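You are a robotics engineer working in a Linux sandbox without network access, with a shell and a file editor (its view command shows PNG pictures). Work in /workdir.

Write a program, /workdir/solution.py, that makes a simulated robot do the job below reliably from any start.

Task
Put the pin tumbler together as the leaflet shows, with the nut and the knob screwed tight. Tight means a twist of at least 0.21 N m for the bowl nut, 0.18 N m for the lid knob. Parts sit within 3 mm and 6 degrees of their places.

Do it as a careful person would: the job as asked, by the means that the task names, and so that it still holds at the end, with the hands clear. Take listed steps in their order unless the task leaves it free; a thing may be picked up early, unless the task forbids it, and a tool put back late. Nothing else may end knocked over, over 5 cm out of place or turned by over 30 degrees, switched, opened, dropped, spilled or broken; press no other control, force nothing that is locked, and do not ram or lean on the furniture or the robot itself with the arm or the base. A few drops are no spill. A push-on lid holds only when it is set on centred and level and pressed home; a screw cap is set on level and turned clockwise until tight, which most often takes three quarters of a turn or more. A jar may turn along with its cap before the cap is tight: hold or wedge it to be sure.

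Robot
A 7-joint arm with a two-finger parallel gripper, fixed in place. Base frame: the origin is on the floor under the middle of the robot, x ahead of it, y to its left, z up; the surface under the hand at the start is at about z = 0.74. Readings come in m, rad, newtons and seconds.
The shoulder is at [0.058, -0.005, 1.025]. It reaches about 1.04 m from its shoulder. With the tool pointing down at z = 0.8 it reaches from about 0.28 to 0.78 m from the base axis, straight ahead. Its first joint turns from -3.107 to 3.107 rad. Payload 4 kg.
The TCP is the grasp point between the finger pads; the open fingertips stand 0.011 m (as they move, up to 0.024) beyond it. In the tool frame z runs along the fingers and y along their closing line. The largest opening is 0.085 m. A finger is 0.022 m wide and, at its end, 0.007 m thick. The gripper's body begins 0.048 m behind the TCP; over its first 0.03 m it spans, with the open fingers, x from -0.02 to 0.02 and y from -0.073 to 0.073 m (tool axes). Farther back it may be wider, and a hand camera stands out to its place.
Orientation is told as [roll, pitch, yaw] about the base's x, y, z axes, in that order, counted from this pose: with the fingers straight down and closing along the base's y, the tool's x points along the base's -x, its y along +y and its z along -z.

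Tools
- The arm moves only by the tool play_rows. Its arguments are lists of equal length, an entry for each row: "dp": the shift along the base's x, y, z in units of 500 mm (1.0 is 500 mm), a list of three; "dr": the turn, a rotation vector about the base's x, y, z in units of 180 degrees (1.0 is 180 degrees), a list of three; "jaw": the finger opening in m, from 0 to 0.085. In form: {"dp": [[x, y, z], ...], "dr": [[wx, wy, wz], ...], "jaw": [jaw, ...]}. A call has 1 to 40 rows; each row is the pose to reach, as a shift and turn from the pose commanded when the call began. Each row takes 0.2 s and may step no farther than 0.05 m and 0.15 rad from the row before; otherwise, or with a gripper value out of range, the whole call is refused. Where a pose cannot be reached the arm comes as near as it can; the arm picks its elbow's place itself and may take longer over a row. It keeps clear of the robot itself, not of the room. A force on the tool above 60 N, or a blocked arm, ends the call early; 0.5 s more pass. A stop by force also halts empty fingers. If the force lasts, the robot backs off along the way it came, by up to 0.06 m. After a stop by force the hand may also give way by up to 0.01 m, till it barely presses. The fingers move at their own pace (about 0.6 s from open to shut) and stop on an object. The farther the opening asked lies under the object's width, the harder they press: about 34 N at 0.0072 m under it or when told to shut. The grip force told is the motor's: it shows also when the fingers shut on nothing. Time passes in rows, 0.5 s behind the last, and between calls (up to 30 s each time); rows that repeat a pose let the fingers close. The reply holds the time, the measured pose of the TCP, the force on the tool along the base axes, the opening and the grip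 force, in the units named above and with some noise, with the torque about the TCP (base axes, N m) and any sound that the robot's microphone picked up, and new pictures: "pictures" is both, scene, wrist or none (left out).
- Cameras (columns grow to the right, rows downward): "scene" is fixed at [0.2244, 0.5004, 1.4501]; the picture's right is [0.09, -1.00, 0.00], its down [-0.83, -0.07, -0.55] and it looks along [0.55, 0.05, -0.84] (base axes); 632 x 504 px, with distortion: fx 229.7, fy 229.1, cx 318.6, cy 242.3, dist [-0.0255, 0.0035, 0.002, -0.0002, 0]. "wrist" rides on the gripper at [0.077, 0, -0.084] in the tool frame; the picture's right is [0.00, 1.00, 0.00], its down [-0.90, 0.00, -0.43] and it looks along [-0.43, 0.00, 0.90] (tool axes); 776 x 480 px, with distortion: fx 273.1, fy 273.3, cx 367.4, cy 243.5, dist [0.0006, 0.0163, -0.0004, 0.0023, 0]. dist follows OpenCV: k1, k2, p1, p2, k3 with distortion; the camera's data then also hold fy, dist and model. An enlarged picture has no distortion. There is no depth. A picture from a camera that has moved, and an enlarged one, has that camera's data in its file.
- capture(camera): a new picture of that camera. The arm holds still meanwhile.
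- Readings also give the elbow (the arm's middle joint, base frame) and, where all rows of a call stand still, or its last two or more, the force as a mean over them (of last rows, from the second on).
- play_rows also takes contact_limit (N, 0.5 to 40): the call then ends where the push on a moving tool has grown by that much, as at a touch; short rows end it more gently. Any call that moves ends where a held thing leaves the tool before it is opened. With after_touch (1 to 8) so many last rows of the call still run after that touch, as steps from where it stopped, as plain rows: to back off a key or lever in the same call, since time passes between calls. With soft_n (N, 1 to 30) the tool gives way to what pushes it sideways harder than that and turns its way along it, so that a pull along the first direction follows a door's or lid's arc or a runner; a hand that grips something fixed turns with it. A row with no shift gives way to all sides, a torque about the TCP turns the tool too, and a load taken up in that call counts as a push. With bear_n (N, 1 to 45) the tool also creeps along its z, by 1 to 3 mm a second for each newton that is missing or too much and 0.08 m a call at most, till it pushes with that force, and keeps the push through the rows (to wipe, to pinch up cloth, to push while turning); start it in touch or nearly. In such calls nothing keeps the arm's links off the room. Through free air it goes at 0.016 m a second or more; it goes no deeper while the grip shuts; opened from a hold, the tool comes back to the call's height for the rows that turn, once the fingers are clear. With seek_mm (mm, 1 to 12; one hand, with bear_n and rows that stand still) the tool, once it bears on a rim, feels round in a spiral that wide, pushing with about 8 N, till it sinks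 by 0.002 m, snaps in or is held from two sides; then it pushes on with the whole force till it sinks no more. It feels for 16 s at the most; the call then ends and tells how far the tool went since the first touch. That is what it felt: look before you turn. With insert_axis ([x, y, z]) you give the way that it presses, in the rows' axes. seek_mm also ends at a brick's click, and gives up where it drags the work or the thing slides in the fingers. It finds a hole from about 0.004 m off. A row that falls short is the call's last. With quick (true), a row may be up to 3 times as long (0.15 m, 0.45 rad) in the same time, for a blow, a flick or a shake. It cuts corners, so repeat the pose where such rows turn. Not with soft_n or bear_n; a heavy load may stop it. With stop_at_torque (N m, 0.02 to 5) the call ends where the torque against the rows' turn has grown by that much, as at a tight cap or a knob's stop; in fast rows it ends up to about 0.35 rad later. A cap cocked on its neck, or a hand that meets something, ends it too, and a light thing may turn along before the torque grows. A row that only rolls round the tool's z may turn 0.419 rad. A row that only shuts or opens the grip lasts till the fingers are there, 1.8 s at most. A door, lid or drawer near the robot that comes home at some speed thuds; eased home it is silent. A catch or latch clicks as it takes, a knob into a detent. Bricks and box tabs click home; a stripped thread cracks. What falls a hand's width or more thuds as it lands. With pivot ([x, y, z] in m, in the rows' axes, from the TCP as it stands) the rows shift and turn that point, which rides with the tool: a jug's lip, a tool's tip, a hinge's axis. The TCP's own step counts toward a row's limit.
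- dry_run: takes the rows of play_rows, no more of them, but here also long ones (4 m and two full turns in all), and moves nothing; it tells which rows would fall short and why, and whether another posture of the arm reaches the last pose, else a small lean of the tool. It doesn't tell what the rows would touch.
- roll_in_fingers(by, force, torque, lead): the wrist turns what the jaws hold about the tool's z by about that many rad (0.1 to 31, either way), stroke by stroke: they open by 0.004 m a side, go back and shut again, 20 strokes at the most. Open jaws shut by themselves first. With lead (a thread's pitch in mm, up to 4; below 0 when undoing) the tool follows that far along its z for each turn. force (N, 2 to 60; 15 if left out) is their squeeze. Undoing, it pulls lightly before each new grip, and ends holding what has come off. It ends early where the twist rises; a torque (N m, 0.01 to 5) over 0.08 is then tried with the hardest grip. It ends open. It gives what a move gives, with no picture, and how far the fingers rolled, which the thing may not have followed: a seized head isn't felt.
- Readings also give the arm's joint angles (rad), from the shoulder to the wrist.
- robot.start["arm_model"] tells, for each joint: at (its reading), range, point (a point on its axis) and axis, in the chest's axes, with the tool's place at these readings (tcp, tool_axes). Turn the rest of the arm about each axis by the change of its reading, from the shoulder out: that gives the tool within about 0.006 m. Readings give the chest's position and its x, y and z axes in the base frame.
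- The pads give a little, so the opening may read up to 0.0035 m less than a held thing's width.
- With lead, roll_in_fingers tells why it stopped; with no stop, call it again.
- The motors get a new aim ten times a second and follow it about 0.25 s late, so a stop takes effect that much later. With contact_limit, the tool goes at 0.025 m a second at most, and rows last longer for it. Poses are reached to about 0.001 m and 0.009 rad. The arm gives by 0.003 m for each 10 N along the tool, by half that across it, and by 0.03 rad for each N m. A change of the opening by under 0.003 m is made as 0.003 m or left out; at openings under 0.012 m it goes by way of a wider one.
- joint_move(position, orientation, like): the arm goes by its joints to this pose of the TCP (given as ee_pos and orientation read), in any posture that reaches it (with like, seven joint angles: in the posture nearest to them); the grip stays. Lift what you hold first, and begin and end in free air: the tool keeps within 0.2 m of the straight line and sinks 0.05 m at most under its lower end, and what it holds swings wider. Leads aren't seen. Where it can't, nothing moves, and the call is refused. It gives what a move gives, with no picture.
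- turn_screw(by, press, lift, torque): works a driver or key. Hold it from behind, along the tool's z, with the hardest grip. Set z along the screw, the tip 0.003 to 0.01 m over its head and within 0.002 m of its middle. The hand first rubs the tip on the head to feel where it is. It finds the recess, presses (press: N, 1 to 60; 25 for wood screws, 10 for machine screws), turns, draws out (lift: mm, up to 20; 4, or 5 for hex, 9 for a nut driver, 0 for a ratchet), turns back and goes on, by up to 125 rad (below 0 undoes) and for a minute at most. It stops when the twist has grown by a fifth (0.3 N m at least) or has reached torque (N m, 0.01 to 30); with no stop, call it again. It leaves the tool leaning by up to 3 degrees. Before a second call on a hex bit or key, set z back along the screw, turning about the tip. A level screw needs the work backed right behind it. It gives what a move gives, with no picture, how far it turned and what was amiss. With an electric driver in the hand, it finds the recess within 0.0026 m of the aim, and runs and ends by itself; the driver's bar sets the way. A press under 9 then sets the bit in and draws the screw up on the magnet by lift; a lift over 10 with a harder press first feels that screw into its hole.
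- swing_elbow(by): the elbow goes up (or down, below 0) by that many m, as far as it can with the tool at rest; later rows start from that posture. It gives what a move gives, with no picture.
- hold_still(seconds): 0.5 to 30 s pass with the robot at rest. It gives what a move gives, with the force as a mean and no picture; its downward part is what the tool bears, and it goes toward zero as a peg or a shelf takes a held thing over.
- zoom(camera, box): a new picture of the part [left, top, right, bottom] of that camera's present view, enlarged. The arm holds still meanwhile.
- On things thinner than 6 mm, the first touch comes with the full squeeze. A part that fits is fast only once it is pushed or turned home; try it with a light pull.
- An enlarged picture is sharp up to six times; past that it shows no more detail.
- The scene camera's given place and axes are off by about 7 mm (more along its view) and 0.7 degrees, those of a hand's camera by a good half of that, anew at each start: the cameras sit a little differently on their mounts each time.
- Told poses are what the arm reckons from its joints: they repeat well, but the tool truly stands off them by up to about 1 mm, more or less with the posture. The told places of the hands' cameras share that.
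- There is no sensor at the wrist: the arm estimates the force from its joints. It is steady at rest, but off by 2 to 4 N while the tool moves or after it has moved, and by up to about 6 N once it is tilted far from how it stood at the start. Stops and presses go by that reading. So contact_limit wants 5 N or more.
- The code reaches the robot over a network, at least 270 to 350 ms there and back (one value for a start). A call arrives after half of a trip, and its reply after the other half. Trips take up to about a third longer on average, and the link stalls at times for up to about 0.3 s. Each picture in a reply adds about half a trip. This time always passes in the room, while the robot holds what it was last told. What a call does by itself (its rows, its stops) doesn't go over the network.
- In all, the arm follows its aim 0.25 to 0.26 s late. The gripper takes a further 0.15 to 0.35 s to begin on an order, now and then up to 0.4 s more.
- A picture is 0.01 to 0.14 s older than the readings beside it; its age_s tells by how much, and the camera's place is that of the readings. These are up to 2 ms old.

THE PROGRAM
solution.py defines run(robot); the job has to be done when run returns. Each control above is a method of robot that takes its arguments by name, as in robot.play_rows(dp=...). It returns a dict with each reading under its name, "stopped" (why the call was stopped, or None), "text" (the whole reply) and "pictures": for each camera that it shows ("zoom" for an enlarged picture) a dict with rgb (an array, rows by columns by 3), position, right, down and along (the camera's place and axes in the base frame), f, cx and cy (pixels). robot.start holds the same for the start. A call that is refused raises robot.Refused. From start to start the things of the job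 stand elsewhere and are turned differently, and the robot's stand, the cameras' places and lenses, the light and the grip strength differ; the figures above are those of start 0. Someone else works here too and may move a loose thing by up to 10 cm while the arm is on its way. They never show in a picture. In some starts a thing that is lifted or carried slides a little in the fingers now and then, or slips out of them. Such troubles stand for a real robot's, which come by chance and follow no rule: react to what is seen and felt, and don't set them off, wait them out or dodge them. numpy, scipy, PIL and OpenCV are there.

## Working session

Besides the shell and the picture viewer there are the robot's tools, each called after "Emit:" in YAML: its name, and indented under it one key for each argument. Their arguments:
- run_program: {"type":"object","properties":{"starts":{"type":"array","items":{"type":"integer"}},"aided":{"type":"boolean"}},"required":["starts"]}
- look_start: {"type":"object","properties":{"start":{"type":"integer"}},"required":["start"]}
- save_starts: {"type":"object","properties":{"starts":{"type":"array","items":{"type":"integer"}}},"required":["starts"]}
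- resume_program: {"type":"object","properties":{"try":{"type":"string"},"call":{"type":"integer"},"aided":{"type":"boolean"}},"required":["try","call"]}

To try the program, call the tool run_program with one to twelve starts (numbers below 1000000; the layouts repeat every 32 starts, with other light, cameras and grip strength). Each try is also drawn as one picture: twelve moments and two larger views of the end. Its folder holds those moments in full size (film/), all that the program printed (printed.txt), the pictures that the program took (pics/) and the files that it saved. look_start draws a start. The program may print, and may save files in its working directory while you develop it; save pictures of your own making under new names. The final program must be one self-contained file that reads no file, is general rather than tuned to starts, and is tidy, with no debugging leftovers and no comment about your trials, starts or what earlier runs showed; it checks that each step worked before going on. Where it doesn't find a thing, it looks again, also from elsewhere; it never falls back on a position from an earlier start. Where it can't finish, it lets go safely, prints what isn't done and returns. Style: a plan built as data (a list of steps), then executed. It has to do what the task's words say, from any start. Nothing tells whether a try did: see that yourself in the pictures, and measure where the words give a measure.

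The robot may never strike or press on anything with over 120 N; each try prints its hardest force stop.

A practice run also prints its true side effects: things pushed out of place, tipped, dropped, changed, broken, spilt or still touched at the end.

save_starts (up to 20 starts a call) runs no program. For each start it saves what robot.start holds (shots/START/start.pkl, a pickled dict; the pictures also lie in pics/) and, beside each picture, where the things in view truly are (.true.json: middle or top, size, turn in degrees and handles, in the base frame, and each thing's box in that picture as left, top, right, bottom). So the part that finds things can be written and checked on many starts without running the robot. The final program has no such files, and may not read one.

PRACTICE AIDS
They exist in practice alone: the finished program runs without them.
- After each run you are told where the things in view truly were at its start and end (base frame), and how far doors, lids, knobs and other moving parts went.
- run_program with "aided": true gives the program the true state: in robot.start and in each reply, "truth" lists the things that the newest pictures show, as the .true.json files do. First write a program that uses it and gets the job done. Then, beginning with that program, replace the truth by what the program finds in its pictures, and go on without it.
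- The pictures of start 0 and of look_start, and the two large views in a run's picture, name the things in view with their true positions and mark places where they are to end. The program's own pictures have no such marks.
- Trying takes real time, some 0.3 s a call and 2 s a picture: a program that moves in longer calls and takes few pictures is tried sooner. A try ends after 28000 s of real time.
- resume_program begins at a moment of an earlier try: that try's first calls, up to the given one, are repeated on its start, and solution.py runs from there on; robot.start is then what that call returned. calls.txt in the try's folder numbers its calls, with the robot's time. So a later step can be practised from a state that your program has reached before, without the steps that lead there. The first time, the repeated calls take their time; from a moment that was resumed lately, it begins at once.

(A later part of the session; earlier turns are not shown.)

```bash
cd /workdir; cat src/60_job.py
```

```text
# ---------------------------------------------------------------- the job

def outward(radius, degrees):
    return SHOULDER + radius * level(np.radians(degrees))


SURVEY = [outward(0.55, degrees) for degrees in (8, 38, 68)]
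FURTHER_LOOKS = [outward(0.8, 65), outward(0.8, 15), outward(0.55, -22), outward(0.55, 98)]
CAMERA_HEIGHT = 1.14
TRAVEL_RADIUS = 0.65
HEADROOM = 0.02
TORQUE_MARGINS = (0.21, 0.17, 0.13, 0.10, 0.08)
TRIES = 4


@dataclass
class Seat:
    """Where a part belongs, in the frame of the thing that it goes `on`.

    The part is lined up at the height `entry` and comes to rest `thread` above its place,
    which is as far as it is then screwed down, by `lead` (mm) a turn, till it holds `torque`.
    """
    on: str
    place: np.ndarray
    entry: float
    keyed: bool = False
    thread: float = 0.0
    lead: float = 0.0
    torque: float = 0.0


class Job:
    """Keeps track of the things and does the plan's steps. A step that fails raises Trouble."""

    def __init__(self, robot):
        self.arm = Arm(robot)
        self.eye = Eye(self.arm)
        self.things = {part.name: Thing(part) for part in (BASE, BOARD, DECK, BOWL, LID, KNOB)}
        self.things.update({f"spring {number}": Thing(SPRING, post)
                            for number, post in enumerate(SPRING_POSTS, 1)})
        self.things.update(washer=Thing(WASHER, WASHER_POST), nut=Thing(NUT, NUT_POST))
        self.overview = []
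        self.tumbler = []
        self.load = None
        self.held = None

    # ------------------------------------------------------------ moving

    def others(self, thing):
        return [other for other in self.things.values()
                if other is not thing and other.pose is not None]

    def tubes(self, besides):
        return np.array([tube for other in self.others(besides)
                         for tube in other.tubes()]).reshape(-1, 5)

    def load_pose(self):
        return self.arm.pose @ self.held

    def carrying_to(self, pose):
        """The tool's pose that brings the load to this pose."""
        return pose @ np.linalg.inv(self.held)

    def check_hold(self):
        if self.load and not self.load.part.fills(self.arm.opening):
            thing, self.load = self.load, None
            thing.pose, thing.lost = upright(*self.load_pose()[:2, 3], TABLE), True
            raise Slipped(f"the {thing.part.name} has slipped out of the fingers")

    def go(self, *goals, **options):
        stopped = self.arm.follow(*goals, **options)["stopped"]
        self.check_hold()
        if stopped:
            raise Trouble(f"the arm was held up: {stopped}")

    def hang(self, tool):
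        """How far the hand, or what it holds, reaches below the TCP."""
        points = hand_points(0.0)
        if self.load:
            part = self.load.part
            points = np.vstack([points, carry(self.held, ring(part.radius / MM, 0).points)])
        return tool[2, 3] - carry(tool, points)[:, 2].min()

    def travel(self, goal, jaw=FULLY_OPEN):
        """Rises, crosses over all that stands near the way, and stops above the goal.

        The way keeps to the robot's side of the table, in front of the leaflet. Empty fingers
        take the opening `jaw` once they are up.
        """
        start = self.arm.aim
        route = [start, drawn_in(start, TRAVEL_RADIUS), drawn_in(goal, TRAVEL_RADIUS), goal]
        if apart(start[:3, 3], goal[:3, 3]) < 0.05:
            route = [start, goal]
        track = np.vstack([np.linspace(a[:2, 3], b[:2, 3], 12) for a, b in zip(route, route[1:])])
        x, y, _, outer, top = self.tubes(self.load).T
        gaps = np.hypot(track[:, :1] - x, track[:, 1:] - y).min(axis=0) - outer
        width = 0.14 + (self.load.part.radius + self.load.part.off_axis if self.load else 0)
        floor = top[gaps < width].max(initial=TABLE) + HEADROOM
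        route = [reaching(shifted(pose, UP * max(floor + self.hang(pose) - pose[2, 3], 0)))
                 for pose in route]
        if route[0][2, 3] > start[2, 3] + 2 * MM:
            self.go(*[reaching(shifted(start, UP * share * (route[0][2, 3] - start[2, 3])))
                      for share in (0.25, 0.5, 1)], pace=0.8)
        self.arm.jaw = 0.0 if self.load else jaw
        self.go(*route[1:], pace=0.8 if self.load else 1.0)

    def hover(self, goal, jaw=FULLY_OPEN):
        self.travel(goal, jaw)
        if np.linalg.norm(goal[:3, 3] - self.arm.position) > 2 * MM:
            self.go(goal)

    # ------------------------------------------------------------ finding

    def lookout(self, point):
        """The tool's pose from which the camera looks straight down at this point."""
        rotation = hand(bearing(point), 0.44, bearing(point))
        camera = drawn_in(upright(point[0], point[1], CAMERA_HEIGHT), 0.8)[:3, 3]
        return pose_at(camera - rotation @ self.eye.mount[:3, 3], rotation)

    def look_down_at(self, point):
        self.hover(self.lookout(point))
        return self.eye.look()

    def survey(self):
        self.arm.unfold(self.lookout(SURVEY[0]))
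        self.overview = [self.look_down_at(point) for point in SURVEY]

    def guesses(self, thing):
        """Poses at which the thing may stand, the likeliest first, looking round as needed."""
        patch = thing.part.patch
        if thing.pose is None:
            yield from spots(self.overview, patch)
        else:
            yield thing.pose
            if thing.post is not None:
                self.find(self.things["board"])
                yield thing.pose
                thing.post = None
            yield from spots([self.look_down_at(thing.position)], patch)
        for point in FURTHER_LOOKS + SURVEY:
            yield from spots([self.look_down_at(point)], patch)

    def taken(self, thing, point):
        """Whether another thing is known to stand at this point."""
        return any(apart(point, other.position) < 0.7 * min(thing.part.radius, other.part.radius)
                   and abs(point[2] - other.position[2]) < 3 * MM for other in self.others(thing))

    def find(self, thing):
        part = thing.part
        for guess in self.guesses(thing):
            if self.taken(thing, guess[:3, 3]):
                continue
            self.hover(self.lookout(guess[:3, 3]))
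            pose = self.eye.measure(part, guess, min(0.03, part.radius), self.eye.doubt)
            if pose is not None:
                thing.pose, thing.lost = upright(*pose[:2, 3], guess[2, 3], yaw_of(pose)), False
                for rider in self.things.values():
                    if part is BOARD and rider.post is not None:
                        rider.pose, rider.lost = pose @ pose_at(rider.post), False
                return
        raise Trouble(f"the {part.name} is nowhere to be seen")

    def calibrate(self, base):
        self.find(base)
        views = []
        for twist, height in ((0, 0.15), (-2, 0.15), (0, 0.23), (2, 0.15)):
            rotation = hand(bearing(base.position) + twist)
            self.hover(reaching(pose_at(base.position + UP * height, rotation)))
            views.append(self.eye.zoom(BASE, base.pose, 0.02))
        base.pose = self.eye.calibrate(views, base.pose)
        self.tumbler = [base]
        for view in self.overview:
            view.pose = view.told @ self.eye.correction

    def inspect(self, thing, guess, span, rise=0.0):
        """Measures a thing on the tumbler from where the hand is, or else from other sides."""
        for twist in (None, 0.5, -1.2, 1.5):
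            if twist is not None:
                self.hover(reaching(over(thing.part, grip_on(thing, guess, twist))))
            pose = self.eye.measure(thing.part, guess, span, rise)
            if pose is not None:
                return pose
        raise Trouble(f"the {thing.part.name} does not show where it should be")

    def tumbler_shift(self, span):
        """How far the tumbler stands from where it stood, by its top rim; None if not seen."""
        top = [thing for thing in self.tumbler if thing.part.large][-1]
        pose = self.eye.measure(top.part.rim(), top.pose, span)
        return None if pose is None else pose[:3, 3] - top.position

    def find_tumbler(self):
        base = self.tumbler[0]
        if self.tumbler == [base]:
            return self.find(base)
        self.hover(self.lookout(base.position))
        shift = self.tumbler_shift(0.11)
        if shift is None:
            raise Trouble("the tumbler does not show where it stood")
        if np.linalg.norm(shift) > 2 * MM:
            for thing in self.tumbler:
                thing.pose = shifted(thing.pose, shift)

    # ------------------------------------------------------------ picking up

    def approach(self, thing, goal):
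        """Brings the open hand over the thing and gives the grip, as seen from there."""
        for look_first in (thing.lost, True):
            if look_first:
                self.find(thing)
            grip = choose_grip(thing, goal, self.tubes(thing))
            self.hover(over(thing.part, grip), thing.part.jaw)
            pose = self.eye.measure(thing.part, thing.pose, 6 * MM)
            if pose is not None:
                grip, thing.pose = shifted(grip, pose[:3, 3] - thing.position), pose
                break
        return grip

    def close_round(self, part, grip):
        """Lowers the open fingers round the part, feeling for anything in their way."""
        above = shifted(grip, UP * (self.arm.position[2] - grip[2, 3]))
        if self.arm.follow(above, grip, pace=0.25, contact_limit=12)["stopped"]:
            raise Trouble(f"the fingers do not get round the {part.name}")
        self.arm.settle(grip, within=MM)

    def pick(self, thing, goal):
        part = thing.part
        self.close_round(part, self.approach(thing, goal))
        self.arm.set_jaw(0.0)
        if not part.fills(self.arm.opening):
            self.arm.set_jaw(part.jaw)
            thing.lost = True
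            raise Trouble(f"the fingers have missed the {part.name}")
        pose = self.eye.measure(part, thing.pose, 8 * MM if part.large else 4 * MM)
        thing.pose, thing.post = thing.pose if pose is None else pose, None
        self.load, self.held = thing, np.linalg.inv(self.arm.pose) @ thing.pose

    # ------------------------------------------------------------ putting on

    def seat_pose(self, seat, height):
        return self.things[seat.on].pose @ pose_at([*seat.place[:2], height])

    def see_held(self):
        """Measures anew how the load sits in the fingers, and gives its pose."""
        held = self.eye.measure_held(self.load.part, self.held)
        if held is not None:
            self.held = held
        else:
            self.arm.set_jaw(0.0)
            self.check_hold()
            if self.load.part.large:
                raise Trouble(f"the {self.load.part.name} has swung in the fingers")
        return self.load_pose()

    def line_up(self, goal):
        """Brings the load to the goal and holds it there, whatever it does in the fingers."""
        for _ in range(TRIES):
            shift, twist = step_between(self.see_held(), goal)
            if np.linalg.norm(shift) < 2 * MM and np.linalg.norm(twist) < 0.02:
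                return self.arm.settle(self.carrying_to(goal), self.held[:3, 3])
            stages = (shifted(goal, UP * max(-shift[2], 0)), goal)
            self.go(*[reaching(self.carrying_to(stage)) for stage in stages], pace=0.5)
        raise Trouble(f"the {self.load.part.name} does not keep its place in the fingers")

    def bear_down(self, height, push):
        """Lowers the load toward this height and a little past it, till it bears."""
        self.arm.slide(UP * (height - 8 * MM - self.load_pose()[2, 3]), 4 * MM,
                       contact_limit=push + self.load.part.weight)
        self.check_hold()

    def lower(self, height, push):
        """Lowers the load till it bears; tells whether it has come down to this height."""
        gap = self.load_pose()[2, 3] - height
        for _ in range(TRIES):
            self.bear_down(height, push)
            gap, before = self.see_held()[2, 3] - height, gap
            if gap < -4 * MM:
                raise Trouble(f"nothing bears the {self.load.part.name} at its place")
            if gap < 2.5 * MM or gap > before - 2 * MM:
                break
        return gap < 2.5 * MM

    def thread_on(self, entry, height):
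        """Lowers the load over its peg or rod; where it sticks, tries a little to each side."""
        ahead = level(bearing(entry[:3, 3]))
        aside = np.cross(UP, ahead)
        for number, way in enumerate((0 * UP, ahead, -ahead, aside, -aside)):
            self.line_up(shifted(entry, way * 1.3 * MM))
            if self.lower(height, push=6 + number):
                return
            self.arm.slide(UP * (entry[2, 3] - self.load_pose()[2, 3]))
        raise Trouble(f"the {self.load.part.name} does not go down to its place")

    def let_go(self):
        thing, self.load = self.load, None
        thing.pose = upright(*self.load_pose()[:3, 3], yaw_of(self.load_pose()))
        self.arm.set_jaw(thing.part.jaw)
        self.go(reaching(over(thing.part, self.arm.aim)), pace=0.5)

    def carry_over(self, seat):
        """Brings the load over its seat, and gives the pose at which it is to be lined up."""
        period = self.load.part.period * seat.keyed
        entry = choose_yaw(self.seat_pose(seat, seat.entry), self.held, period)
        self.travel(self.carrying_to(entry))
        return entry

    def put(self, thing, seat):
        self.pick(thing, self.seat_pose(seat, seat.entry))
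        entry = self.carry_over(seat)
        if not thing.part.large:
            shift = self.tumbler_shift(5 * MM)
            if shift is None or np.linalg.norm(shift) > 2 * MM:
                self.find_tumbler()
                entry = self.carry_over(seat)
        rest = self.seat_pose(seat, seat.place[2] + seat.thread)[:3, 3]
        try:
            self.thread_on(entry, rest[2])
            self.let_go()
        except Slipped as slip:
            print(f"{slip} over its place")
        pose = self.inspect(thing, upright(*rest, yaw_of(entry)), 4 * MM,
                            rise=4 * MM * thing.part.large)
        thing.pose, thing.lost = upright(*pose[:2, 3], rest[2], yaw_of(pose)), False
        if apart(pose[:3, 3], rest) > 2.8 * MM or pose[2, 3] - rest[2] > 2.8 * MM:
            raise Trouble(f"the {thing.part.name} has not come to rest in its place")
        self.tumbler.append(thing)

    # ------------------------------------------------------------ screwing down

    def screw(self, thing, by, torque, lead):
        """Turns a part on the rod and measures it; tells whether it has held the torque."""
        part, grip = thing.part, reaching(grip_on(thing, thing.pose, 0.0))
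        if np.linalg.norm(grip[:3, 3] - self.arm.position) > 0.008:
            self.hover(reaching(over(part, grip)), part.jaw)
        self.close_round(part, grip)
        firm = self.arm.roll(by, torque, lead)
        self.arm.set_jaw(part.jaw)
        self.arm.unwind()
        guess = shifted(thing.pose, UP * (self.arm.position[2] - grip[2, 3]))
        height = self.inspect(thing, guess, MM, rise=5 * MM)[2, 3]
        thing.pose = pose_at([*guess[:2, 3], height], guess[:3, :3])
        return firm

    def tighten(self, thing, seat):
        """Screws a part down till it has twice held more than its torque at its place.

        The margin asked for shrinks with each go at the seat, since weak fingers slip early.
        """
        home = self.seat_pose(seat, seat.place[2])[2, 3]
        margins, stops = list(TORQUE_MARGINS), 0
        for _ in range(10):
            turns = (thing.position[2] - home) / MM / seat.lead
            by = 2.5 if stops else np.clip(2 * np.pi * turns + 4, 4, 30)
            firm = self.screw(thing, by, seat.torque + margins[0], seat.lead)
            gap = thing.position[2] - home
            if firm and gap > 0.55 * seat.thread:
                self.screw(thing, -4, seat.torque + margins[0], seat.lead)
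                continue
            stops += firm
            if stops == 2:
                return
            if stops or turns * seat.lead < 1.5:
                margins = margins[1:] or margins
        raise Trouble(f"the {thing.part.name} does not come tight")

    # ------------------------------------------------------------ after trouble

    def put_back(self):
        """Sets the load down where it was taken from or, if the way is barred, where it is."""
        thing, source = self.load, self.load.pose
        with suppress(Trouble):
            self.hover(reaching(over(thing.part, self.carrying_to(source))))
        if self.load:
            self.bear_down(TABLE, push=8)
            self.let_go()
            thing.pose, thing.lost = source, True

    def recover(self):
        """Frees the hand and makes sure where the tumbler stands."""
        if self.load:
            self.put_back()
        if self.tumbler:
            self.find_tumbler()

    def stand_clear(self):
        if self.load:
            self.put_back()
        self.hover(self.lookout(SURVEY[0]))


# ---------------------------------------------------------------- the plan

def on_rod(height, **thread):
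    return Seat("motor deck", UP * height, entry=0.155, **thread)


NUT_SEAT = on_rod(0.099, thread=8.5 * MM, lead=1.5, torque=0.21)
KNOB_SEAT = on_rod(0.132, thread=4 * MM, lead=1.0, torque=0.18)

PLAN = [
    (Job.survey,),
    (Job.calibrate, "base"),
    *[(Job.find, name) for name in ("motor deck", "bowl", "lid", "lid knob", "board")],
    *[(Job.put, f"spring {number}", Seat("base", peg + UP * 0.050, entry=0.067))
      for number, peg in enumerate(PEGS, 1)],
    (Job.put, "motor deck", Seat("base", UP * 0.060, entry=0.085, keyed=True)),
    (Job.put, "bowl", on_rod(0.032)),
    (Job.put, "washer", on_rod(0.094)),
    (Job.put, "nut", NUT_SEAT),
    (Job.tighten, "nut", NUT_SEAT),
    (Job.put, "lid", on_rod(0.110)),
    (Job.put, "lid knob", KNOB_SEAT),
    (Job.tighten, "lid knob", KNOB_SEAT),
    (Job.stand_clear,),
]


def title(step):
    return " ".join([step[0].__name__.replace("_", " "), *step[1:2]])


def attempt(job, step):
    """Does a step, trying again after trouble; tells whether it is done."""
    action, *details = step
    for again in range(TRIES + 1):
        try:
            if again and action is not Job.stand_clear:
                job.recover()
            action(job, *[job.things[name] for name in details[:1]], *details[1:])
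            return True
        except (Trouble, job.arm.robot.Refused) as trouble:
            print(f"{title(step)}: {trouble}")
    return False


def run(robot):
    job = Job(robot)
    for number, step in enumerate(PLAN):
        if not attempt(job, step):
            attempt(job, PLAN[-1])
            print("Not done:", ", ".join(map(title, PLAN[number:-1])))
            return
    print("The pin tumbler is put together.")
```

```bash
cd /workdir; cat dev/log.py dev/extra_drop.py dev/off.py dev/pic.py dev/mont.py dev/replay.py; ls runs | tail -30; ls runs/016_start1 runs/016_start1/pics | head -40
```

```text
# ======================= dev logging
import time as _time, pickle
np.set_printoptions(precision=1,suppress=True,linewidth=220)
LOG=open('log.txt','w'); STATE={}
def say(*a):
    r=STATE['arm'].reply if 'arm' in STATE else {}
    print('%6.1f'%r.get('time_s',0),*a,file=LOG); LOG.flush()
def fmt(p):
    return 'None' if p is None else '%s yaw %.0f tilt %.1f'%(p[:3,3]*1000,np.degrees(yaw_of(p)),np.degrees(tilt_of(p)))
_note=Arm.note
def note(self,reply,aim=None):
    STATE['arm']=self
    if reply['time_s']>STATE.get('cap',1300): raise SystemError('time cap')
    before=getattr(self,'pose',None); r=_note(self,reply,aim)
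    extra=[l for l in reply['text'].split('\n') if not any(l.startswith(k) for k in ('time_s','ee_pos','orientation','wrist_force','torque','opening','grip_force','joint','elbow','chest','mean force'))]
    miss='' if aim is None else 'miss %s %.1f'%(step_between(aim,self.pose)[0]*1000,np.degrees(np.linalg.norm(step_between(aim,self.pose)[1])))
    say('   arm',(self.position*1000).round(1),'lean %.0f tw %.1f'%(np.degrees(np.pi-tilt_of(self.pose)),wrist_twist(self.pose)),'F',reply['wrist_force'],'Tz %.2f'%reply['torque'][2],'op %.1f'%(self.opening*1000),'q',np.array(reply['joint angles'])[[2,4,5,6]],miss,' | '.join(e[:110] for e in extra))
    return r
Arm.note=note
_fit=fit
def fit(views,*a,**k):
    r=_fit(views,*a,**k); STATE['q']=r[1]; STATE.setdefault('qs',[]).append(round(r[1],2)) if len(a)<4 else 0; return r
_view_of=Eye.view_of
def view_of(self,picture):
    STATE['pics']=STATE.get('pics',-1)+1; return _view_of(self,picture)
Eye.view_of=view_of
_measure=Eye.measure
def measure(self,part,guess,*a,**k):
    STATE['qs']=[]; p=_measure(self,part,guess,*a,**k)
    say(' measure #%d'%STATE['pics'],part.name,'q %.2f'%max(STATE['qs']),fmt(p),'off',None if p is None else (p-guess)[:3,3]*1000,truth_of(part,guess)); return p
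Eye.measure=measure
_mh=Eye.measure_held
def measure_held(self,part,held,*a,**k):
    STATE['qs']=[]; h=_mh(self,part,held,*a,**k)
    say(' held #%d'%STATE['pics'],part.name,'q %.2f'%max(STATE['qs']),None if h is None else '%s change(tool) %s %s'%(fmt(self.arm.pose@h),step_between(held,h)[0]*1000,np.degrees(step_between(held,h)[1])),truth_of(part,self.arm.pose@held)); return h
Eye.measure_held=measure_held
_cal=Eye.calibrate
def calibrate(self,views,base):
    p=_cal(self,views,base); say(' calibrated q %.2f'%STATE['q'],fmt(p),self.correction[:3,3]*1000,np.degrees(turn_vector(self.correction[:3,:3]))); say('CORR',self.correction.round(6).tolist(),self.mount.round(6).tolist()); return p
Eye.calibrate=calibrate
_attempt=attempt
def attempt(job,step):
    STATE['job']=job; say('STEP',title(step)); return _attempt(job,step)
_T=Trouble.__init__
def _ti(self,*a): _T(self,*a); say('TROUBLE',*a)
Trouble.__init__=_ti

TRUE={'base':'tumbler base','board':'spring board','motor deck':'motor deck','bowl':'tumbler bowl','lid':'tumbler lid','lid knob':'lid knob','spring':'coil spring','washer':'thick washer','bowl nut':'bowl nut'}
SEEN={}
def truth_of(part,p):
    c=[t for t in STATE.get('truth',[]) if t['name']==TRUE[part.name]]
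    if not c: return ''
    t=min(c,key=lambda t:np.linalg.norm(np.array(t['centre'])-p[:3,3]))
    return 'TRUE %s foot %.0f yaw %.0f tilt %.0f'%((np.array(t['centre'][:2])*1000).round().astype(int),t['foot_top_z'][0]*1000,t['yaw'],t['tilt'])
def dropper(f):
    def g(**k):
        n=STATE.get('drop')
        if n is not None and STATE['job'].load is not None:
            if n<len(k['jaw']):
                w=STATE['job'].load.part.jaw; k['jaw']=k['jaw'][:n]+[w]*(len(k['jaw'])-n); STATE['drop']=None; STATE['arm'].jaw=w; say('DROP at row',n,'of',len(k['jaw']))
                if len(k['jaw'])>n+6:
                    for key in('dp','dr','jaw'): k[key]=k[key][:n+6]
                r=dict(f(**k)); r['stopped']=r['stopped'] or 'dropped'; return r
            STATE['drop']=n-len(k['jaw'])
        return f(**k)
    return g
class Spy:
    def __init__(s,r): s.r=r
    def __getattr__(s,n):
        f=getattr(s.r,n)
        if n=='play_rows': return dropper(f)
        if n not in('zoom','capture'): return f
        def g(**k):
            r=f(**k); STATE['truth']=r.get('truth',[])
            for t in STATE['truth']:
                if t['name']=='coil spring': continue
                o=SEEN.get(t['name'])
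                if o is not None and np.linalg.norm(np.array(o['centre'])-t['centre'])>.004 and t['foot_top_z'][0]<.76: say('MOVED',t['name'],o['centre'],o['yaw'],'->',t['centre'],t['yaw'],'tilt',t['tilt'])
                SEEN[t['name']]=t
            return r
        return g
_run0=run
def run(robot):
    _run0(Spy(robot)); say('END')
    if 'EXTRA' in globals(): EXTRA(robot,STATE['job'])


def run(robot):
    robot=Spy(robot); job=Job(robot)
    for st in PLAN[:7]: attempt(job,st)
    k={.4574:0,.5115:1,.5144:2}.get(round(robot.start['ee_pos'][0],4),3)
    rows={'spring 1':(1,2,3,4),'spring 2':(4,3,1,2),'spring 3':(7,9,11,8),'spring 4':(13,15,8,11),'washer':(2,5,11,14),'nut':(5,2,14,11),'lid knob':(3,6,11,13),'lid':(11,13,4,7),'bowl':(12,4,7,10),'motor deck':(12,11,9,13)}
    base=job.things['base']
    for name in rows:
        st=[s for s in PLAN if s[0] is Job.put and s[1]==name][0]; th=job.things[name]; seat=st[2]
        if seat.on!='base': seat=replace(seat,on='base',entry=seat.entry+.06)
        say('STEP',name)
        try:
            job.pick(th,job.seat_pose(seat,seat.entry)); src=th.position.copy()
            STATE['drop']=rows[name][k]
            job.carry_over(seat)
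            say('NOT DROPPED'); STATE['drop']=None; job.put_back(); continue
        except Trouble: pass
        STATE['drop']=None
        if job.load: job.put_back(); continue
        at=job.load_pose()[:3,3]
        job.look_down_at(at)
        r=robot.capture(camera='scene')
        job.eye.look()
        c=[t for t in STATE['truth'] if t['name']==TRUE[th.part.name]]
        say('LANDED',name,'row',rows[name][k],'src',src*1000,'hand',at*1000,[(t['centre'],t['foot_top_z'],t['tilt'],t['yaw']) for t in c])
        job.eye.zoom(BASE,upright(at[0],at[1],TABLE-.04),0.04); say('PIC',STATE['pics'])
import glob,pickle,time,sys,json,re
from PIL import Image
exec(''.join(open(f).read() for f in sorted(glob.glob('src/[1-6]*.py'))))
np.set_printoptions(precision=2,suppress=True,linewidth=200)
NOM=np.array([[0,-0.9026,-0.4305,0.0767],[1,0,0,0],[0,-0.4305,0.9026,-0.0847],[0,0,0,1.]])
class Run:
    def __init__(s,d):
        s.d=d; s.fs=sorted(f for f in glob.glob(d+'/pics/*.png') if 'scene' not in f); s.log=open(d+'/log.txt').read().split('\n')
        s.corr,s.mount=np.eye(4),NOM
        for l in s.log:
            if 'CORR' in l:
                a,b=l.split('CORR ')[1].split(']] [['); s.corr=np.array(eval(a+']]')); s.mount=np.array(eval('[['+b))
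    def view(s,n,opening=.085,corr=None):
        f=s.fs[n]; c=json.load(open(f.replace('.png','.json'))); c['rgb']=np.array(Image.open(f).convert('RGB'))
        return View(c,s.mount,s.corr if corr is None else corr,opening)
def draw(v,o,p,k=1,crop=None):
    im=cv2.resize(v.rgb,None,fx=k,fy=k,interpolation=cv2.INTER_CUBIC); px=o.seen_in(v,p)[1]
    for q in px: cv2.circle(im,tuple(int(x) for x in np.rint((q+.5)*k-.5)),1,(255,0,255),-1)
    if crop:
        c=((px.min(0)+px.max(0))/2*k).astype(int); im=np.pad(im,((crop[1],crop[1]),(crop[0],crop[0]),(0,0)))[c[1]+crop[1]//2:c[1]+crop[1]//2+crop[1],c[0]+crop[0]//2:c[0]+crop[0]//2+crop[0]]
    return im
def sheet(tiles,cols,f='pics/a.png'):
    tiles=list(tiles)
    while len(tiles)%cols: tiles.append(tiles[0]*0)
    Image.fromarray(np.vstack([np.hstack(tiles[i:i+cols]) for i in range(0,len(tiles),cols)])).save(f)
def fmt(p):
    return 'None' if p is None else '%s yaw %.1f tilt %.1f'%(p[:3,3]*1000,np.degrees(yaw_of(p)),np.degrees(tilt_of(p)))
# usage: pic.py rundir n1 n2 ...  -> files of the n-th wrist/zoom pictures
import sys,glob
fs=sorted(f for f in glob.glob(sys.argv[1]+'/pics/*.png') if 'scene' not in f)
print(' '.join(fs[int(n)] for n in sys.argv[2:]))
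import sys
from PIL import Image
out=sys.argv[1]; cols=int(sys.argv[2]); sc=float(sys.argv[3]); fs=sys.argv[4:]
from PIL import ImageDraw
ims=[Image.open(f).convert('RGB') for f in fs]
ims=[i.resize((int(i.width*sc),int(i.height*sc)),Image.LANCZOS) for i in ims]
W=max(i.width for i in ims); H=max(i.height for i in ims)
m=Image.new('RGB',(W*cols,H*((len(ims)+cols-1)//cols)))
for k,i in enumerate(ims):
    ImageDraw.Draw(i).text((3,3),fs[k].split('/')[-1],fill=(255,255,0))
    m.paste(i,((k%cols)*W,(k//cols)*H))
m.save(out)
exec(open('dev/off.py').read())
PARTS={p.name:p for p in (BASE,SPRING,DECK,BOWL,WASHER,NUT,LID,KNOB,BOARD)}
Q=[]
_fit=fit
def fit(*a,**k):
    r=_fit(*a,**k)
    if len(a)<5: Q.append(r[1])
    return r
class FakeArm: pass
def eye_for(v):
    e=Eye.__new__(Eye); e.arm=FakeArm(); e.arm.pose=v.tool; e.zoom=lambda *a:v; return e
def cases(d):
    r=Run(d); op=.085; last=None; step=''
    for l in r.log:
        m=re.search(r' op ([\d.-]+)',l)
        if m: op=float(m.group(1))/1000
        if 'STEP' in l: step=l.split('STEP ')[1]
        m=re.search(r' (measure|held) #(\d+) (.*?) q ([\d.]+) (None|\[[^\]]*\] yaw [-\d]+).*TRUE \[([^\]]*)\] foot (\d+) yaw ([-\d]+) tilt (\d+)',l)
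        if not m or step.split()[0] in('find','calibrate'): continue
        kind,n,name,q,res,txy,foot,yaw,tilt=m.groups()
        true=np.array([*map(float,txy.split()),float(foot)])/1000
        got=None if res=='None' else upright(*(np.array([float(x) for x in res[1:].split(']')[0].split()])/1000),np.radians(float(res.split('yaw')[1])))
        yield r,kind,int(n),PARTS[name],float(q),got,true,op,step,float(tilt)
011_start10
011_start11
011_start12
011_start13
011_start14
011_start15
011_start7
011_start8
011_start9
012_start32
013_start12
013_start13
013_start3
013_start7
014_start1
014_start12
014_start13
014_start2
014_start3
014_start5
014_start6
014_start7
015_start1
015_start12
015_start14
015_start2
016_start1
016_start11
016_start2
016_start4
runs/016_start1:
calls.txt
film
film.png
log.txt
pics
printed.txt
solution.py

runs/016_start1/pics:
000_scene.json
000_scene.png
000_wrist.json
000_wrist.png
004_wrist.json
004_wrist.png
006_wrist.json
006_wrist.png
009_wrist.json
009_wrist.png
011_zoom.json
011_zoom.png
014_zoom.json
014_zoom.png
016_zoom.json
016_zoom.png
019_zoom.json
019_zoom.png
022_zoom.json
022_zoom.png
025_zoom.json
025_zoom.png
027_zoom.json
027_zoom.png
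030_zoom.json
030_zoom.png
032_zoom.json
032_zoom.png
035_zoom.json
035_zoom.png
```

View /workdir/start0/pics/000_scene.png

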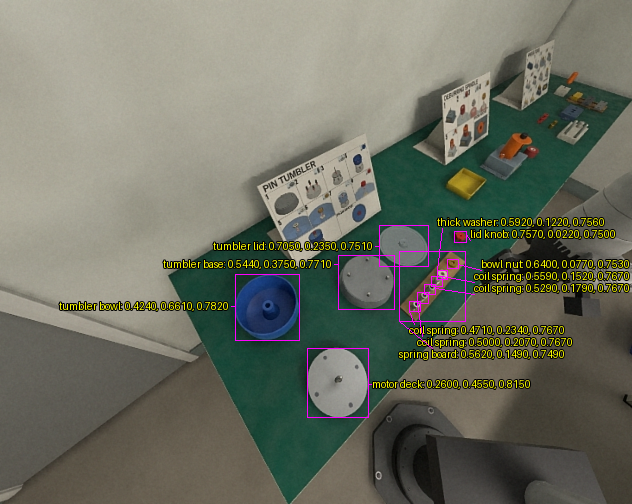

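```bash
cd /workdir; for s in 1 2 4 11; do echo == $s; grep -E "LANDED|PIC|TROUBLE|NOT DROPPED" runs/016_start$s/log.txt | cut -c1-420 | sed -e 's/, [-0-9.]*)/)/g' | cut -c1-330; done
```

```text
== 1
  72.1 TROUBLE the spring has slipped out of the fingers
  75.9 LANDED spring 1 row 1 src [458.5 219.2 748. ] hand [458.3 219.  823.3] [([0.458, 0.219, 0.767], [0.748, 0.786], 0), ([0.484, 0.188, 0.767], [0.748, 0.786], 0), ([0.511, 0.158, 0.767], [0.748, 0.786], 0), ([0.537, 0.128, 0.767], [0.748, 0.786], 0)]
  75.9 PIC 18
  91.3 TROUBLE the spring has slipped out of the fingers
  95.2 LANDED spring 2 row 4 src [484.7 189.1 748. ] hand [484.3 188.8 823.2] [([0.458, 0.219, 0.767], [0.748, 0.786], 0), ([0.484, 0.189, 0.767], [0.748, 0.786], 0), ([0.511, 0.158, 0.767], [0.748, 0.786], 0), ([0.537, 0.128, 0.767], [0.748, 0.786], 0)]
  95.2 PIC 23
 111.9 TROUBLE the spring has slipped out of the fingers
 115.0 LANDED spring 3 row 7 src [511.2 158.6 748. ] hand [471.6 276.6 823.5] [([0.458, 0.219, 0.767], [0.748, 0.786], 0), ([0.484, 0.189, 0.767], [0.748, 0.786], 0), ([0.491, 0.217, 0.767], [0.748, 0.786], 0), ([0.537, 0.128, 0.767], [0.748, 0.786], 0)]
 115.0 PIC 28
 133.9 TROUBLE the spring has slipped out of the fingers
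 136.2 LANDED spring 4 row 13 src [536.8 128.  748. ] hand [482.2 351.2 822.8] [([0.458, 0.219, 0.767], [0.748, 0.786], 0), ([0.484, 0.189, 0.767], [0.748, 0.786], 0), ([0.491, 0.217, 0.767], [0.748, 0.786], 0), ([0.504, 0.263, 0.759], [0.74, 0.778], 0)]
 136.2 PIC 33
 150.9 TROUBLE the washer has slipped out of the fingers
 154.1 LANDED washer row 2 src [565.1  94.2 754. ] hand [565.8  94.6 828.3] [([0.566, 0.094, 0.756], [0.754, 0.759], 0)]
 154.1 PIC 38
 169.9 TROUBLE the bowl nut has slipped out of the fingers
 172.6 LANDED nut row 5 src [608.7  44.  748. ] hand [560.7 187.5 870.4] [([0.6, 0.067, 0.753], [0.748, 0.759], 0)]
 172.6 PIC 43
 186.6 TROUBLE the lid knob has slipped out of the fingers
 189.2 LANDED lid knob row 3 src [592.6 182.8 740. ] hand [592.8 183.2 823.2] [([0.594, 0.162, 0.75], [0.74, 0.76], 0)]
 189.2 PIC 48
 206.0 TROUBLE the lid has slipped out of the fingers
 207.8 LANDED lid row 11 src [689.7 358.4 740. ] hand [474.  445.5 955.7] [([0.544, 0.38, 0.786], [0.729, 0.843], 27)]
 207.8 PIC 53
 227.3 TROUBLE the bowl has slipped out of the fingers
 230.2 LANDED bowl row 12 src [313.8 744.4 740. ] hand [411.2 557.  934.8] [([0.339, 0.644, 0.782], [0.74, 0.824], 0)]
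 230.2 PIC 58
 254.7 TROUBLE the motor deck has slipped out of the fingers
 256.7 LANDED motor deck row 12 src [229.8 507.2 740. ] hand [473.4 445.5 844. ] [([0.336, 0.496, 0.827], [0.709, 0.944], 45)]
 256.7 PIC 65
== 2
  72.9 TROUBLE the spring has slipped out of the fingers
  76.8 LANDED spring 1 row 2 src [409.3 180.7 748. ] hand [409.1 181.  823.2] [([0.411, 0.18, 0.767], [0.748, 0.786], 0), ([0.44, 0.153, 0.767], [0.748, 0.786], 0), ([0.47, 0.127, 0.767], [0.748, 0.786], 0), ([0.5, 0.1, 0.767], [0.748, 0.786], 0)]
  76.8 PIC 18
  91.6 TROUBLE the spring has slipped out of the fingers
  95.2 LANDED spring 2 row 3 src [439.8 154.1 748. ] hand [439.4 154.  823.3] [([0.411, 0.18, 0.767], [0.748, 0.786], 0), ([0.44, 0.154, 0.767], [0.748, 0.786], 0), ([0.47, 0.127, 0.767], [0.748, 0.786], 0), ([0.5, 0.1, 0.767], [0.748, 0.786], 0)]
  95.2 PIC 23
 111.8 TROUBLE the spring has slipped out of the fingers
 114.5 LANDED spring 3 row 9 src [469.9 127.5 748. ] hand [436.2 276.6 822.9] [([0.411, 0.18, 0.767], [0.748, 0.786], 0), ([0.44, 0.154, 0.767], [0.748, 0.786], 0), ([0.455, 0.196, 0.759], [0.74, 0.778], 0), ([0.5, 0.1, 0.767], [0.748, 0.786], 0)]
 114.5 PIC 28
 132.6 TROUBLE the spring has slipped out of the fingers
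 134.8 LANDED spring 4 row 15 src [499.2 100.9 748. ] hand [472.9 315.4 822.5] [([0.411, 0.18, 0.767], [0.748, 0.786], 0), ([0.44, 0.154, 0.767], [0.748, 0.786], 0), ([0.455, 0.196, 0.759], [0.74, 0.778], 0), ([0.469, 0.243, 0.75], [0.736, 0.763], 90)]
 134.8 PIC 33
 151.0 TROUBLE the washer has slipped out of the fingers
 153.5 LANDED washer row 5 src [533.3  71.4 754. ] hand [508.4 198.7 881.2] [([0.522, 0.075, 0.757], [0.745, 0.768], 26)]
 153.5 PIC 38
 166.8 TROUBLE the bowl nut has slipped out of the fingers
 169.5 LANDED nut row 2 src [582.1  27.5 748. ] hand [582.4  27.8 822.8] [([0.582, 0.027, 0.753], [0.748, 0.759], 0)]
 169.5 PIC 43
 186.0 TROUBLE the lid knob has slipped out of the fingers
 188.1 LANDED lid knob row 6 src [826.9  66.5 740. ] hand [662.  118.6 849.4] [([0.775, 0.059, 0.75], [0.74, 0.76], 0)]
 188.1 PIC 48
 218.1 TROUBLE the lid has slipped out of the fingers
 219.9 LANDED lid row 13 src [784.  222.1 740. ] hand [480.5 369.4 950.5] [([0.562, 0.294, 0.779], [0.725, 0.832], 21)]
 219.9 PIC 57
 234.0 TROUBLE the bowl has slipped out of the fingers
 237.4 LANDED bowl row 4 src [305.3 706.8 740. ] hand [310.6 715.2 916.3] [([0.314, 0.708, 0.782], [0.74, 0.824], 0)]
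 237.4 PIC 62
 254.2 TROUBLE the motor deck has slipped out of the fingers
 256.9 LANDED motor deck row 11 src [202.3 480.3 740. ] hand [427.4 392.1 843.5] [([0.325, 0.433, 0.815], [0.74, 0.891], 0)]
 256.9 PIC 67
== 4
  78.0 TROUBLE the spring has slipped out of the fingers
  81.2 LANDED spring 1 row 3 src [516.1 125.  748. ] hand [515.8 125.1 822.8] [([0.517, 0.124, 0.767], [0.748, 0.786], 0), ([0.548, 0.099, 0.767], [0.748, 0.786], 0), ([0.58, 0.075, 0.767], [0.748, 0.786], 0), ([0.611, 0.05, 0.767], [0.748, 0.786], 0)]
  81.2 PIC 18
  96.0 TROUBLE the spring has slipped out of the fingers
  99.3 LANDED spring 2 row 1 src [547.9  99.8 748. ] hand [547.8  99.4 823.6] [([0.517, 0.124, 0.767], [0.748, 0.786], 0), ([0.549, 0.099, 0.767], [0.748, 0.786], 0), ([0.58, 0.075, 0.767], [0.748, 0.786], 0), ([0.611, 0.05, 0.767], [0.748, 0.786], 0)]
  99.3 PIC 23
 117.1 TROUBLE the spring has slipped out of the fingers
 119.5 LANDED spring 3 row 11 src [579.6  75.7 748. ] hand [499.6 328.8 822.8] [([0.517, 0.124, 0.767], [0.748, 0.786], 0), ([0.549, 0.099, 0.767], [0.748, 0.786], 0), ([0.533, 0.223, 0.759], [0.74, 0.778], 0), ([0.611, 0.05, 0.767], [0.748, 0.786], 0)]
 119.5 PIC 28
 137.9 TROUBLE the spring has slipped out of the fingers
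 140.2 LANDED spring 4 row 8 src [610.9  50.8 748. ] hand [562.6 243.8 823.2] [([0.517, 0.124, 0.767], [0.748, 0.786], 0), ([0.549, 0.099, 0.767], [0.748, 0.786], 0), ([0.533, 0.223, 0.759], [0.74, 0.778], 0), ([0.6, 0.084, 0.758], [0.745, 0.77], 90)]
 140.2 PIC 33
 157.8 TROUBLE the washer has slipped out of the fingers
 159.9 LANDED washer row 11 src [646.8  22.9 754. ] hand [553.  345.3 944.9] [([0.589, 0.196, 0.742], [0.74, 0.745], 0)]
 159.9 PIC 38
 178.6 TROUBLE the bowl nut has slipped out of the fingers
 181.4 LANDED nut row 14 src [698.4 -17.  748. ] hand [548.  365.8 951.7] [([0.589, 0.264, 0.745], [0.74, 0.751], 0)]
 181.4 PIC 43
 202.3 TROUBLE the lid knob has slipped out of the fingers
 205.0 LANDED lid knob row 11 src [848.3  83.5 740. ] hand [615.  243.2 898.3] [([0.671, 0.19, 0.759], [0.749, 0.769], 180)]
 205.0 PIC 48
 219.6 TROUBLE the lid has slipped out of the fingers
 221.9 LANDED lid row 4 src [717.3 180.1 740. ] hand [717.6 180.3 823. ] [([0.72, 0.179, 0.751], [0.74, 0.762], 0)]
 221.9 PIC 53
 255.5 TROUBLE the bowl has slipped out of the fingers
 260.0 LANDED bowl row 7 src [395.7 728.3 740. ] hand [399.8 737.  920.8] [([0.394, 0.737, 0.782], [0.74, 0.824], 0)]
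 260.0 PIC 62
 278.6 TROUBLE the motor deck has slipped out of the fingers
 281.8 LANDED motor deck row 9 src [311.7 406.5 740. ] hand [542.5 375.4 824.8] [([0.397, 0.393, 0.821], [0.709, 0.933], 24)]
 281.8 PIC 67
== 11
  80.5 TROUBLE the spring has slipped out of the fingers
  84.0 LANDED spring 1 row 4 src [494.   90.8 748. ] hand [493.8  90.9 823.1] [([0.495, 0.091, 0.767], [0.748, 0.786], 0), ([0.523, 0.062, 0.767], [0.748, 0.786], 0), ([0.55, 0.033, 0.767], [0.748, 0.786], 0), ([0.577, 0.004, 0.767], [0.748, 0.786], 0)]
  84.0 PIC 19
  98.7 TROUBLE the spring has slipped out of the fingers
 102.0 LANDED spring 2 row 2 src [521.6  61.8 748. ] hand [521.6  61.8 823.4] [([0.495, 0.091, 0.767], [0.748, 0.786], 0), ([0.523, 0.062, 0.767], [0.748, 0.786], 0), ([0.55, 0.033, 0.767], [0.748, 0.786], 0), ([0.577, 0.004, 0.767], [0.748, 0.786], 0)]
 102.0 PIC 24
 119.6 TROUBLE the spring has slipped out of the fingers
 122.3 LANDED spring 3 row 8 src [548.8  32.8 748. ] hand [495.5 195.4 823. ] [([0.495, 0.091, 0.767], [0.748, 0.786], 0), ([0.523, 0.062, 0.767], [0.748, 0.786], 0), ([0.53, 0.094, 0.767], [0.748, 0.786], 0), ([0.577, 0.004, 0.767], [0.748, 0.786], 0)]
 122.3 PIC 29
 141.2 TROUBLE the spring has slipped out of the fingers
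 143.5 LANDED spring 4 row 11 src [576.5   3.3 748. ] hand [519.6 236.7 822.7] [([0.495, 0.091, 0.767], [0.748, 0.786], 0), ([0.523, 0.062, 0.767], [0.748, 0.786], 0), ([0.53, 0.094, 0.767], [0.748, 0.786], 0), ([0.542, 0.149, 0.759], [0.74, 0.778], 0)]
 143.5 PIC 34
 161.8 TROUBLE the washer has slipped out of the fingers
 163.9 LANDED washer row 14 src [607.2 -29.1 754. ] hand [508.1 338.7 955.1] [([0.528, 0.27, 0.792], [0.79, 0.795], 0)]
 163.9 PIC 39
 182.6 TROUBLE the bowl nut has slipped out of the fingers
 184.7 LANDED nut row 11 src [651.9 -76.8 748. ] hand [539.2 250.  927. ] [([0.584, 0.123, 0.753], [0.736, 0.769], 33)]
 184.7 PIC 44
 218.4 TROUBLE the lid knob has slipped out of the fingers
 220.5 LANDED lid knob row 13 src [739.8  27.9 740. ] hand [513.9 330.2 951.6] [([0.578, 0.227, 0.755], [0.73, 0.78], 47)]
 220.5 PIC 53
 235.6 TROUBLE the lid has slipped out of the fingers
 237.7 LANDED lid row 7 src [656.3 175.5 740. ] hand [655.5 174.8 911.2] [([0.657, 0.176, 0.761], [0.735, 0.787], 7)]
 237.7 PIC 58
 256.4 TROUBLE the bowl has slipped out of the fingers
 258.7 LANDED bowl row 10 src [313.5 627.  740. ] hand [406.3 459.7 934.7] [([0.371, 0.511, 0.782], [0.74, 0.824], 0)]
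 258.7 PIC 63
 276.6 TROUBLE the motor deck has slipped out of the fingers
 279.3 LANDED motor deck row 13 src [277.6 372.8 740. ] hand [508.7 338.4 844. ] [([0.504, 0.34, 0.865], [0.79, 0.941], 0)]
 279.3 PIC 68
```

```bash
cd /workdir; for d in runs/01[2345]_*; do n=$(grep -c "slipped out\|left the\|leaves" $d/log.txt); if [ $n -gt 0 ]; then echo == $d; grep -B3 -m3 "TROUBLE.*slipped" $d/log.txt | cut -c1-260; fi; done
```

```text
== runs/014_start12
 204.6  measure #40 motor deck q 0.99 [311.6 469.2 740. ] yaw -14 tilt 0.0 off [0.2 0.2 0. ] TRUE [311 469] foot 740 yaw 121 tilt 0
 207.3    arm [311.9 469.3 988.9] lean 0 tw 0.0 F [0.0, -0.7, -5.8] op 5.8 q [-0.6  0.4  1.4 -0.3] miss [0.  0.1 0.4] 0.0 
 209.6    arm [480.7 407.  988.4] lean 0 tw 0.5 F [-1.8, -1.1, 1.2] op 0.0 q [-0.6  0.4  1.5  0.2] miss [-134.5   32.    -0. ] 5.5 heard: thud | stopped in row 7: the held thing left the tool; the commanded pose is now the measured one
 209.6 TROUBLE the motor deck has slipped out of the fingers
--
 255.3    arm [403.3 618.3 817.7] lean 0 tw 0.5 F [-0.4, -0.5, -0.3] op 3.6 q [-0.6  0.5  1.5  0.4] miss [ 0.3 -0.8  0.2] 0.1 
 255.3  measure #50 bowl q 0.98 [486.5 619.9 740. ] yaw 0 tilt 0.0 off [0.1 1.1 0. ] TRUE [486 620] foot 740 yaw -85 tilt 0
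 258.1    arm [ 402.6  619.3 1021. ] lean 9 tw 0.5 F [-1.9, -0.7, -0.6] op 0.0 q [-0.6  0.5  1.6  0.4] miss [ -0.5   0.4 -27.9] 2.0 heard: thud | stopped in row 8: the held thing left the tool; the commanded pose is now the measured one
 258.1 TROUBLE the bowl has slipped out of the fingers
== runs/014_start3
 192.7    arm [155.4 520.1 881.2] lean 0 tw 0.0 F [0.5, -0.4, 1.3] op 5.3 q [-0.8  0.6  1.2 -0.5] miss [ 0.3 -0.  -0. ] 0.1 
 192.7  measure #39 motor deck q 0.99 [155.2 519.9 740. ] yaw -9 tilt 0.0 off [-0.2  0.1  0. ] TRUE [155 520] foot 740 yaw 36 tilt 0
 195.1    arm [155.  520.4 981.4] lean 0 tw 0.0 F [-0.1, -0.3, -0.5] op 0.0 q [-0.9  0.5  1.4 -0.4] miss [-0.2  0.3 -7.9] 0.3 stopped in row 6: the held thing left the tool; the commanded pose is now the measured one
 195.1 TROUBLE the motor deck has slipped out of the fingers
== runs/014_start5
 552.2    arm [696.6 273.9 774.4] lean 0 tw -0.0 F [-0.7, -1.1, -0.3] op 33.3 q [-0.   0.   1.3 -0. ] miss [ 0.1 -0.   0.3] 0.1 
 552.2  measure #67 lid q 0.90 [696.6 273.6 740. ] yaw 0 tilt 0.0 off [ 0.1 -0.3  0. ] TRUE [697 274] foot 740 yaw -125 tilt 0
 554.8    arm [696.9 273.9 913.6] lean 1 tw -0.0 F [0.4, 1.7, -1.0] op 0.0 q [-0.   0.   1.6 -0. ] miss [  0.4  -0.  -91.9] 3.5 stopped in row 6: the held thing left the tool; the commanded pose is now the measured one
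 554.8 TROUBLE the lid has slipped out of the fingers
== runs/015_start12
 135.0    arm [581.5 188.  781.2] lean 0 tw -1.0 F [0.0, 0.0, 0.4] Tz -0.02 op 18.7 q [-0.1  0.1  0.9 -1.1] miss [-0.1 -0.3  0.3] 0.0 
 135.0  measure #30 spring q 0.82 [581.8 188.1 748. ] yaw -39 tilt 0.0 off [ 0.1 -0.4  0. ] TRUE [582 188] foot 748 yaw -39 tilt 0
 137.4    arm [581.7 188.4 881.4] lean 0 tw -1.0 F [0.2, -1.8, -1.0] Tz -0.20 op 0.0 q [-0.2  0.1  1.1 -1.1] miss [0.1 0.2 0.2] 0.0 stopped in row 5: the held thing left the tool; the commanded pose is now the measured one
 137.4 TROUBLE the spring has slipped out of the fingers
```

```bash
cd /workdir; for d in runs/014_start12 runs/014_start3 runs/014_start5; do echo == $d; grep -E "STEP|TROUBLE|MOVED|END" $d/log.txt | cut -c1-200 | tail -32; done; grep -l "left the tool" runs/*/log.txt runs/*/printed.txt; grep -h MOVED runs/01[2-5]*/log.txt | cut -c1-150
```

```text
== runs/014_start12
   0.0 STEP survey
  15.6 STEP calibrate base
  37.8 STEP find motor deck
  50.3 STEP find bowl
  53.7 STEP find lid
  58.7 STEP find lid knob
  63.5 STEP find board
  68.8 STEP put spring 1
  95.9 STEP put spring 2
 126.6 STEP put spring 3
 157.3 STEP put spring 4
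 189.2 STEP put motor deck
 209.6 TROUBLE the motor deck has slipped out of the fingers
 212.4 MOVED motor deck [0.311, 0.469, 0.816] 121.0 -> [0.409, 0.435, 0.815] 132.0 tilt 0
 242.1 STEP put bowl
 258.1 TROUBLE the bowl has slipped out of the fingers
 261.3 MOVED tumbler bowl [0.486, 0.62, 0.782] -85.0 -> [0.489, 0.629, 0.782] -84.0 tilt 0
 297.5 STEP put washer
 333.2 STEP put nut
 362.2 STEP tighten nut
 577.6 TROUBLE the bowl nut is no longer on the rod
 599.3 TROUBLE the bowl nut is no longer on the rod
 636.4 STEP put lid
 669.8 STEP put lid knob
 717.5 TROUBLE the lid knob is not in the fingers as it should be
 723.3 TROUBLE the lid knob is not in the fingers as it should be
 726.9 TROUBLE the lid knob is not in the fingers as it should be
 730.4 TROUBLE the lid knob is not in the fingers as it should be
== runs/014_start3
   0.0 STEP survey
  13.7 STEP calibrate base
  34.2 STEP find motor deck
  40.7 STEP find bowl
  45.5 STEP find lid
  50.8 STEP find lid knob
  54.7 STEP find board
  59.5 STEP put spring 1
  87.0 STEP put spring 2
 121.2 STEP put spring 3
 150.4 STEP put spring 4
 180.0 STEP put motor deck
 195.1 TROUBLE the motor deck has slipped out of the fingers
 228.2 STEP put bowl
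 267.2 STEP put washer
 299.0 STEP put nut
 330.8 TROUBLE the bowl nut is not in the fingers as it should be
 347.1 STEP tighten nut
 481.8 TROUBLE the bowl nut is no longer on the rod
 518.8 TROUBLE the bowl nut is no longer on the rod
 589.8 TROUBLE the bowl nut is no longer on the rod
== runs/014_start5
   0.0 STEP survey
  16.4 STEP calibrate base
  39.7 STEP find motor deck
  45.3 STEP find bowl
  49.3 STEP find lid
  54.6 STEP find lid knob
  58.0 STEP find board
  63.4 STEP put spring 1
  91.6 STEP put spring 2
 123.8 STEP put spring 3
 156.8 STEP put spring 4
 189.1 STEP put motor deck
 222.2 STEP put bowl
 261.1 STEP put washer
 294.3 STEP put nut
 326.5 STEP tighten nut
 536.9 STEP put lid
 554.8 TROUBLE the lid has slipped out of the fingers
 592.5 STEP put lid knob
 619.4 TROUBLE the lid knob is not in the fingers as it should be
 622.6 TROUBLE the lid knob is not in the fingers as it should be
 628.5 TROUBLE the lid knob is not in the fingers as it should be
 633.5 TROUBLE the lid knob is not in the fingers as it should be
runs/014_start12/log.txt
runs/014_start3/log.txt
runs/014_start5/log.txt
runs/015_start12/log.txt
 212.4 MOVED motor deck [0.311, 0.469, 0.816] 121.0 -> [0.409, 0.435, 0.815] 132.0 tilt 0
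 261.3 MOVED tumbler bowl [0.486, 0.62, 0.782] -85.0 -> [0.489, 0.629, 0.782] -84.0 tilt 0
 243.3 MOVED tumbler bowl [0.388, 0.626, 0.782] -42.0 -> [0.386, 0.621, 0.782] -39.0 tilt 0
 219.2 MOVED tumbler bowl [0.303, 0.705, 0.782] 124.0 -> [0.307, 0.707, 0.782] 121.0 tilt 0
```

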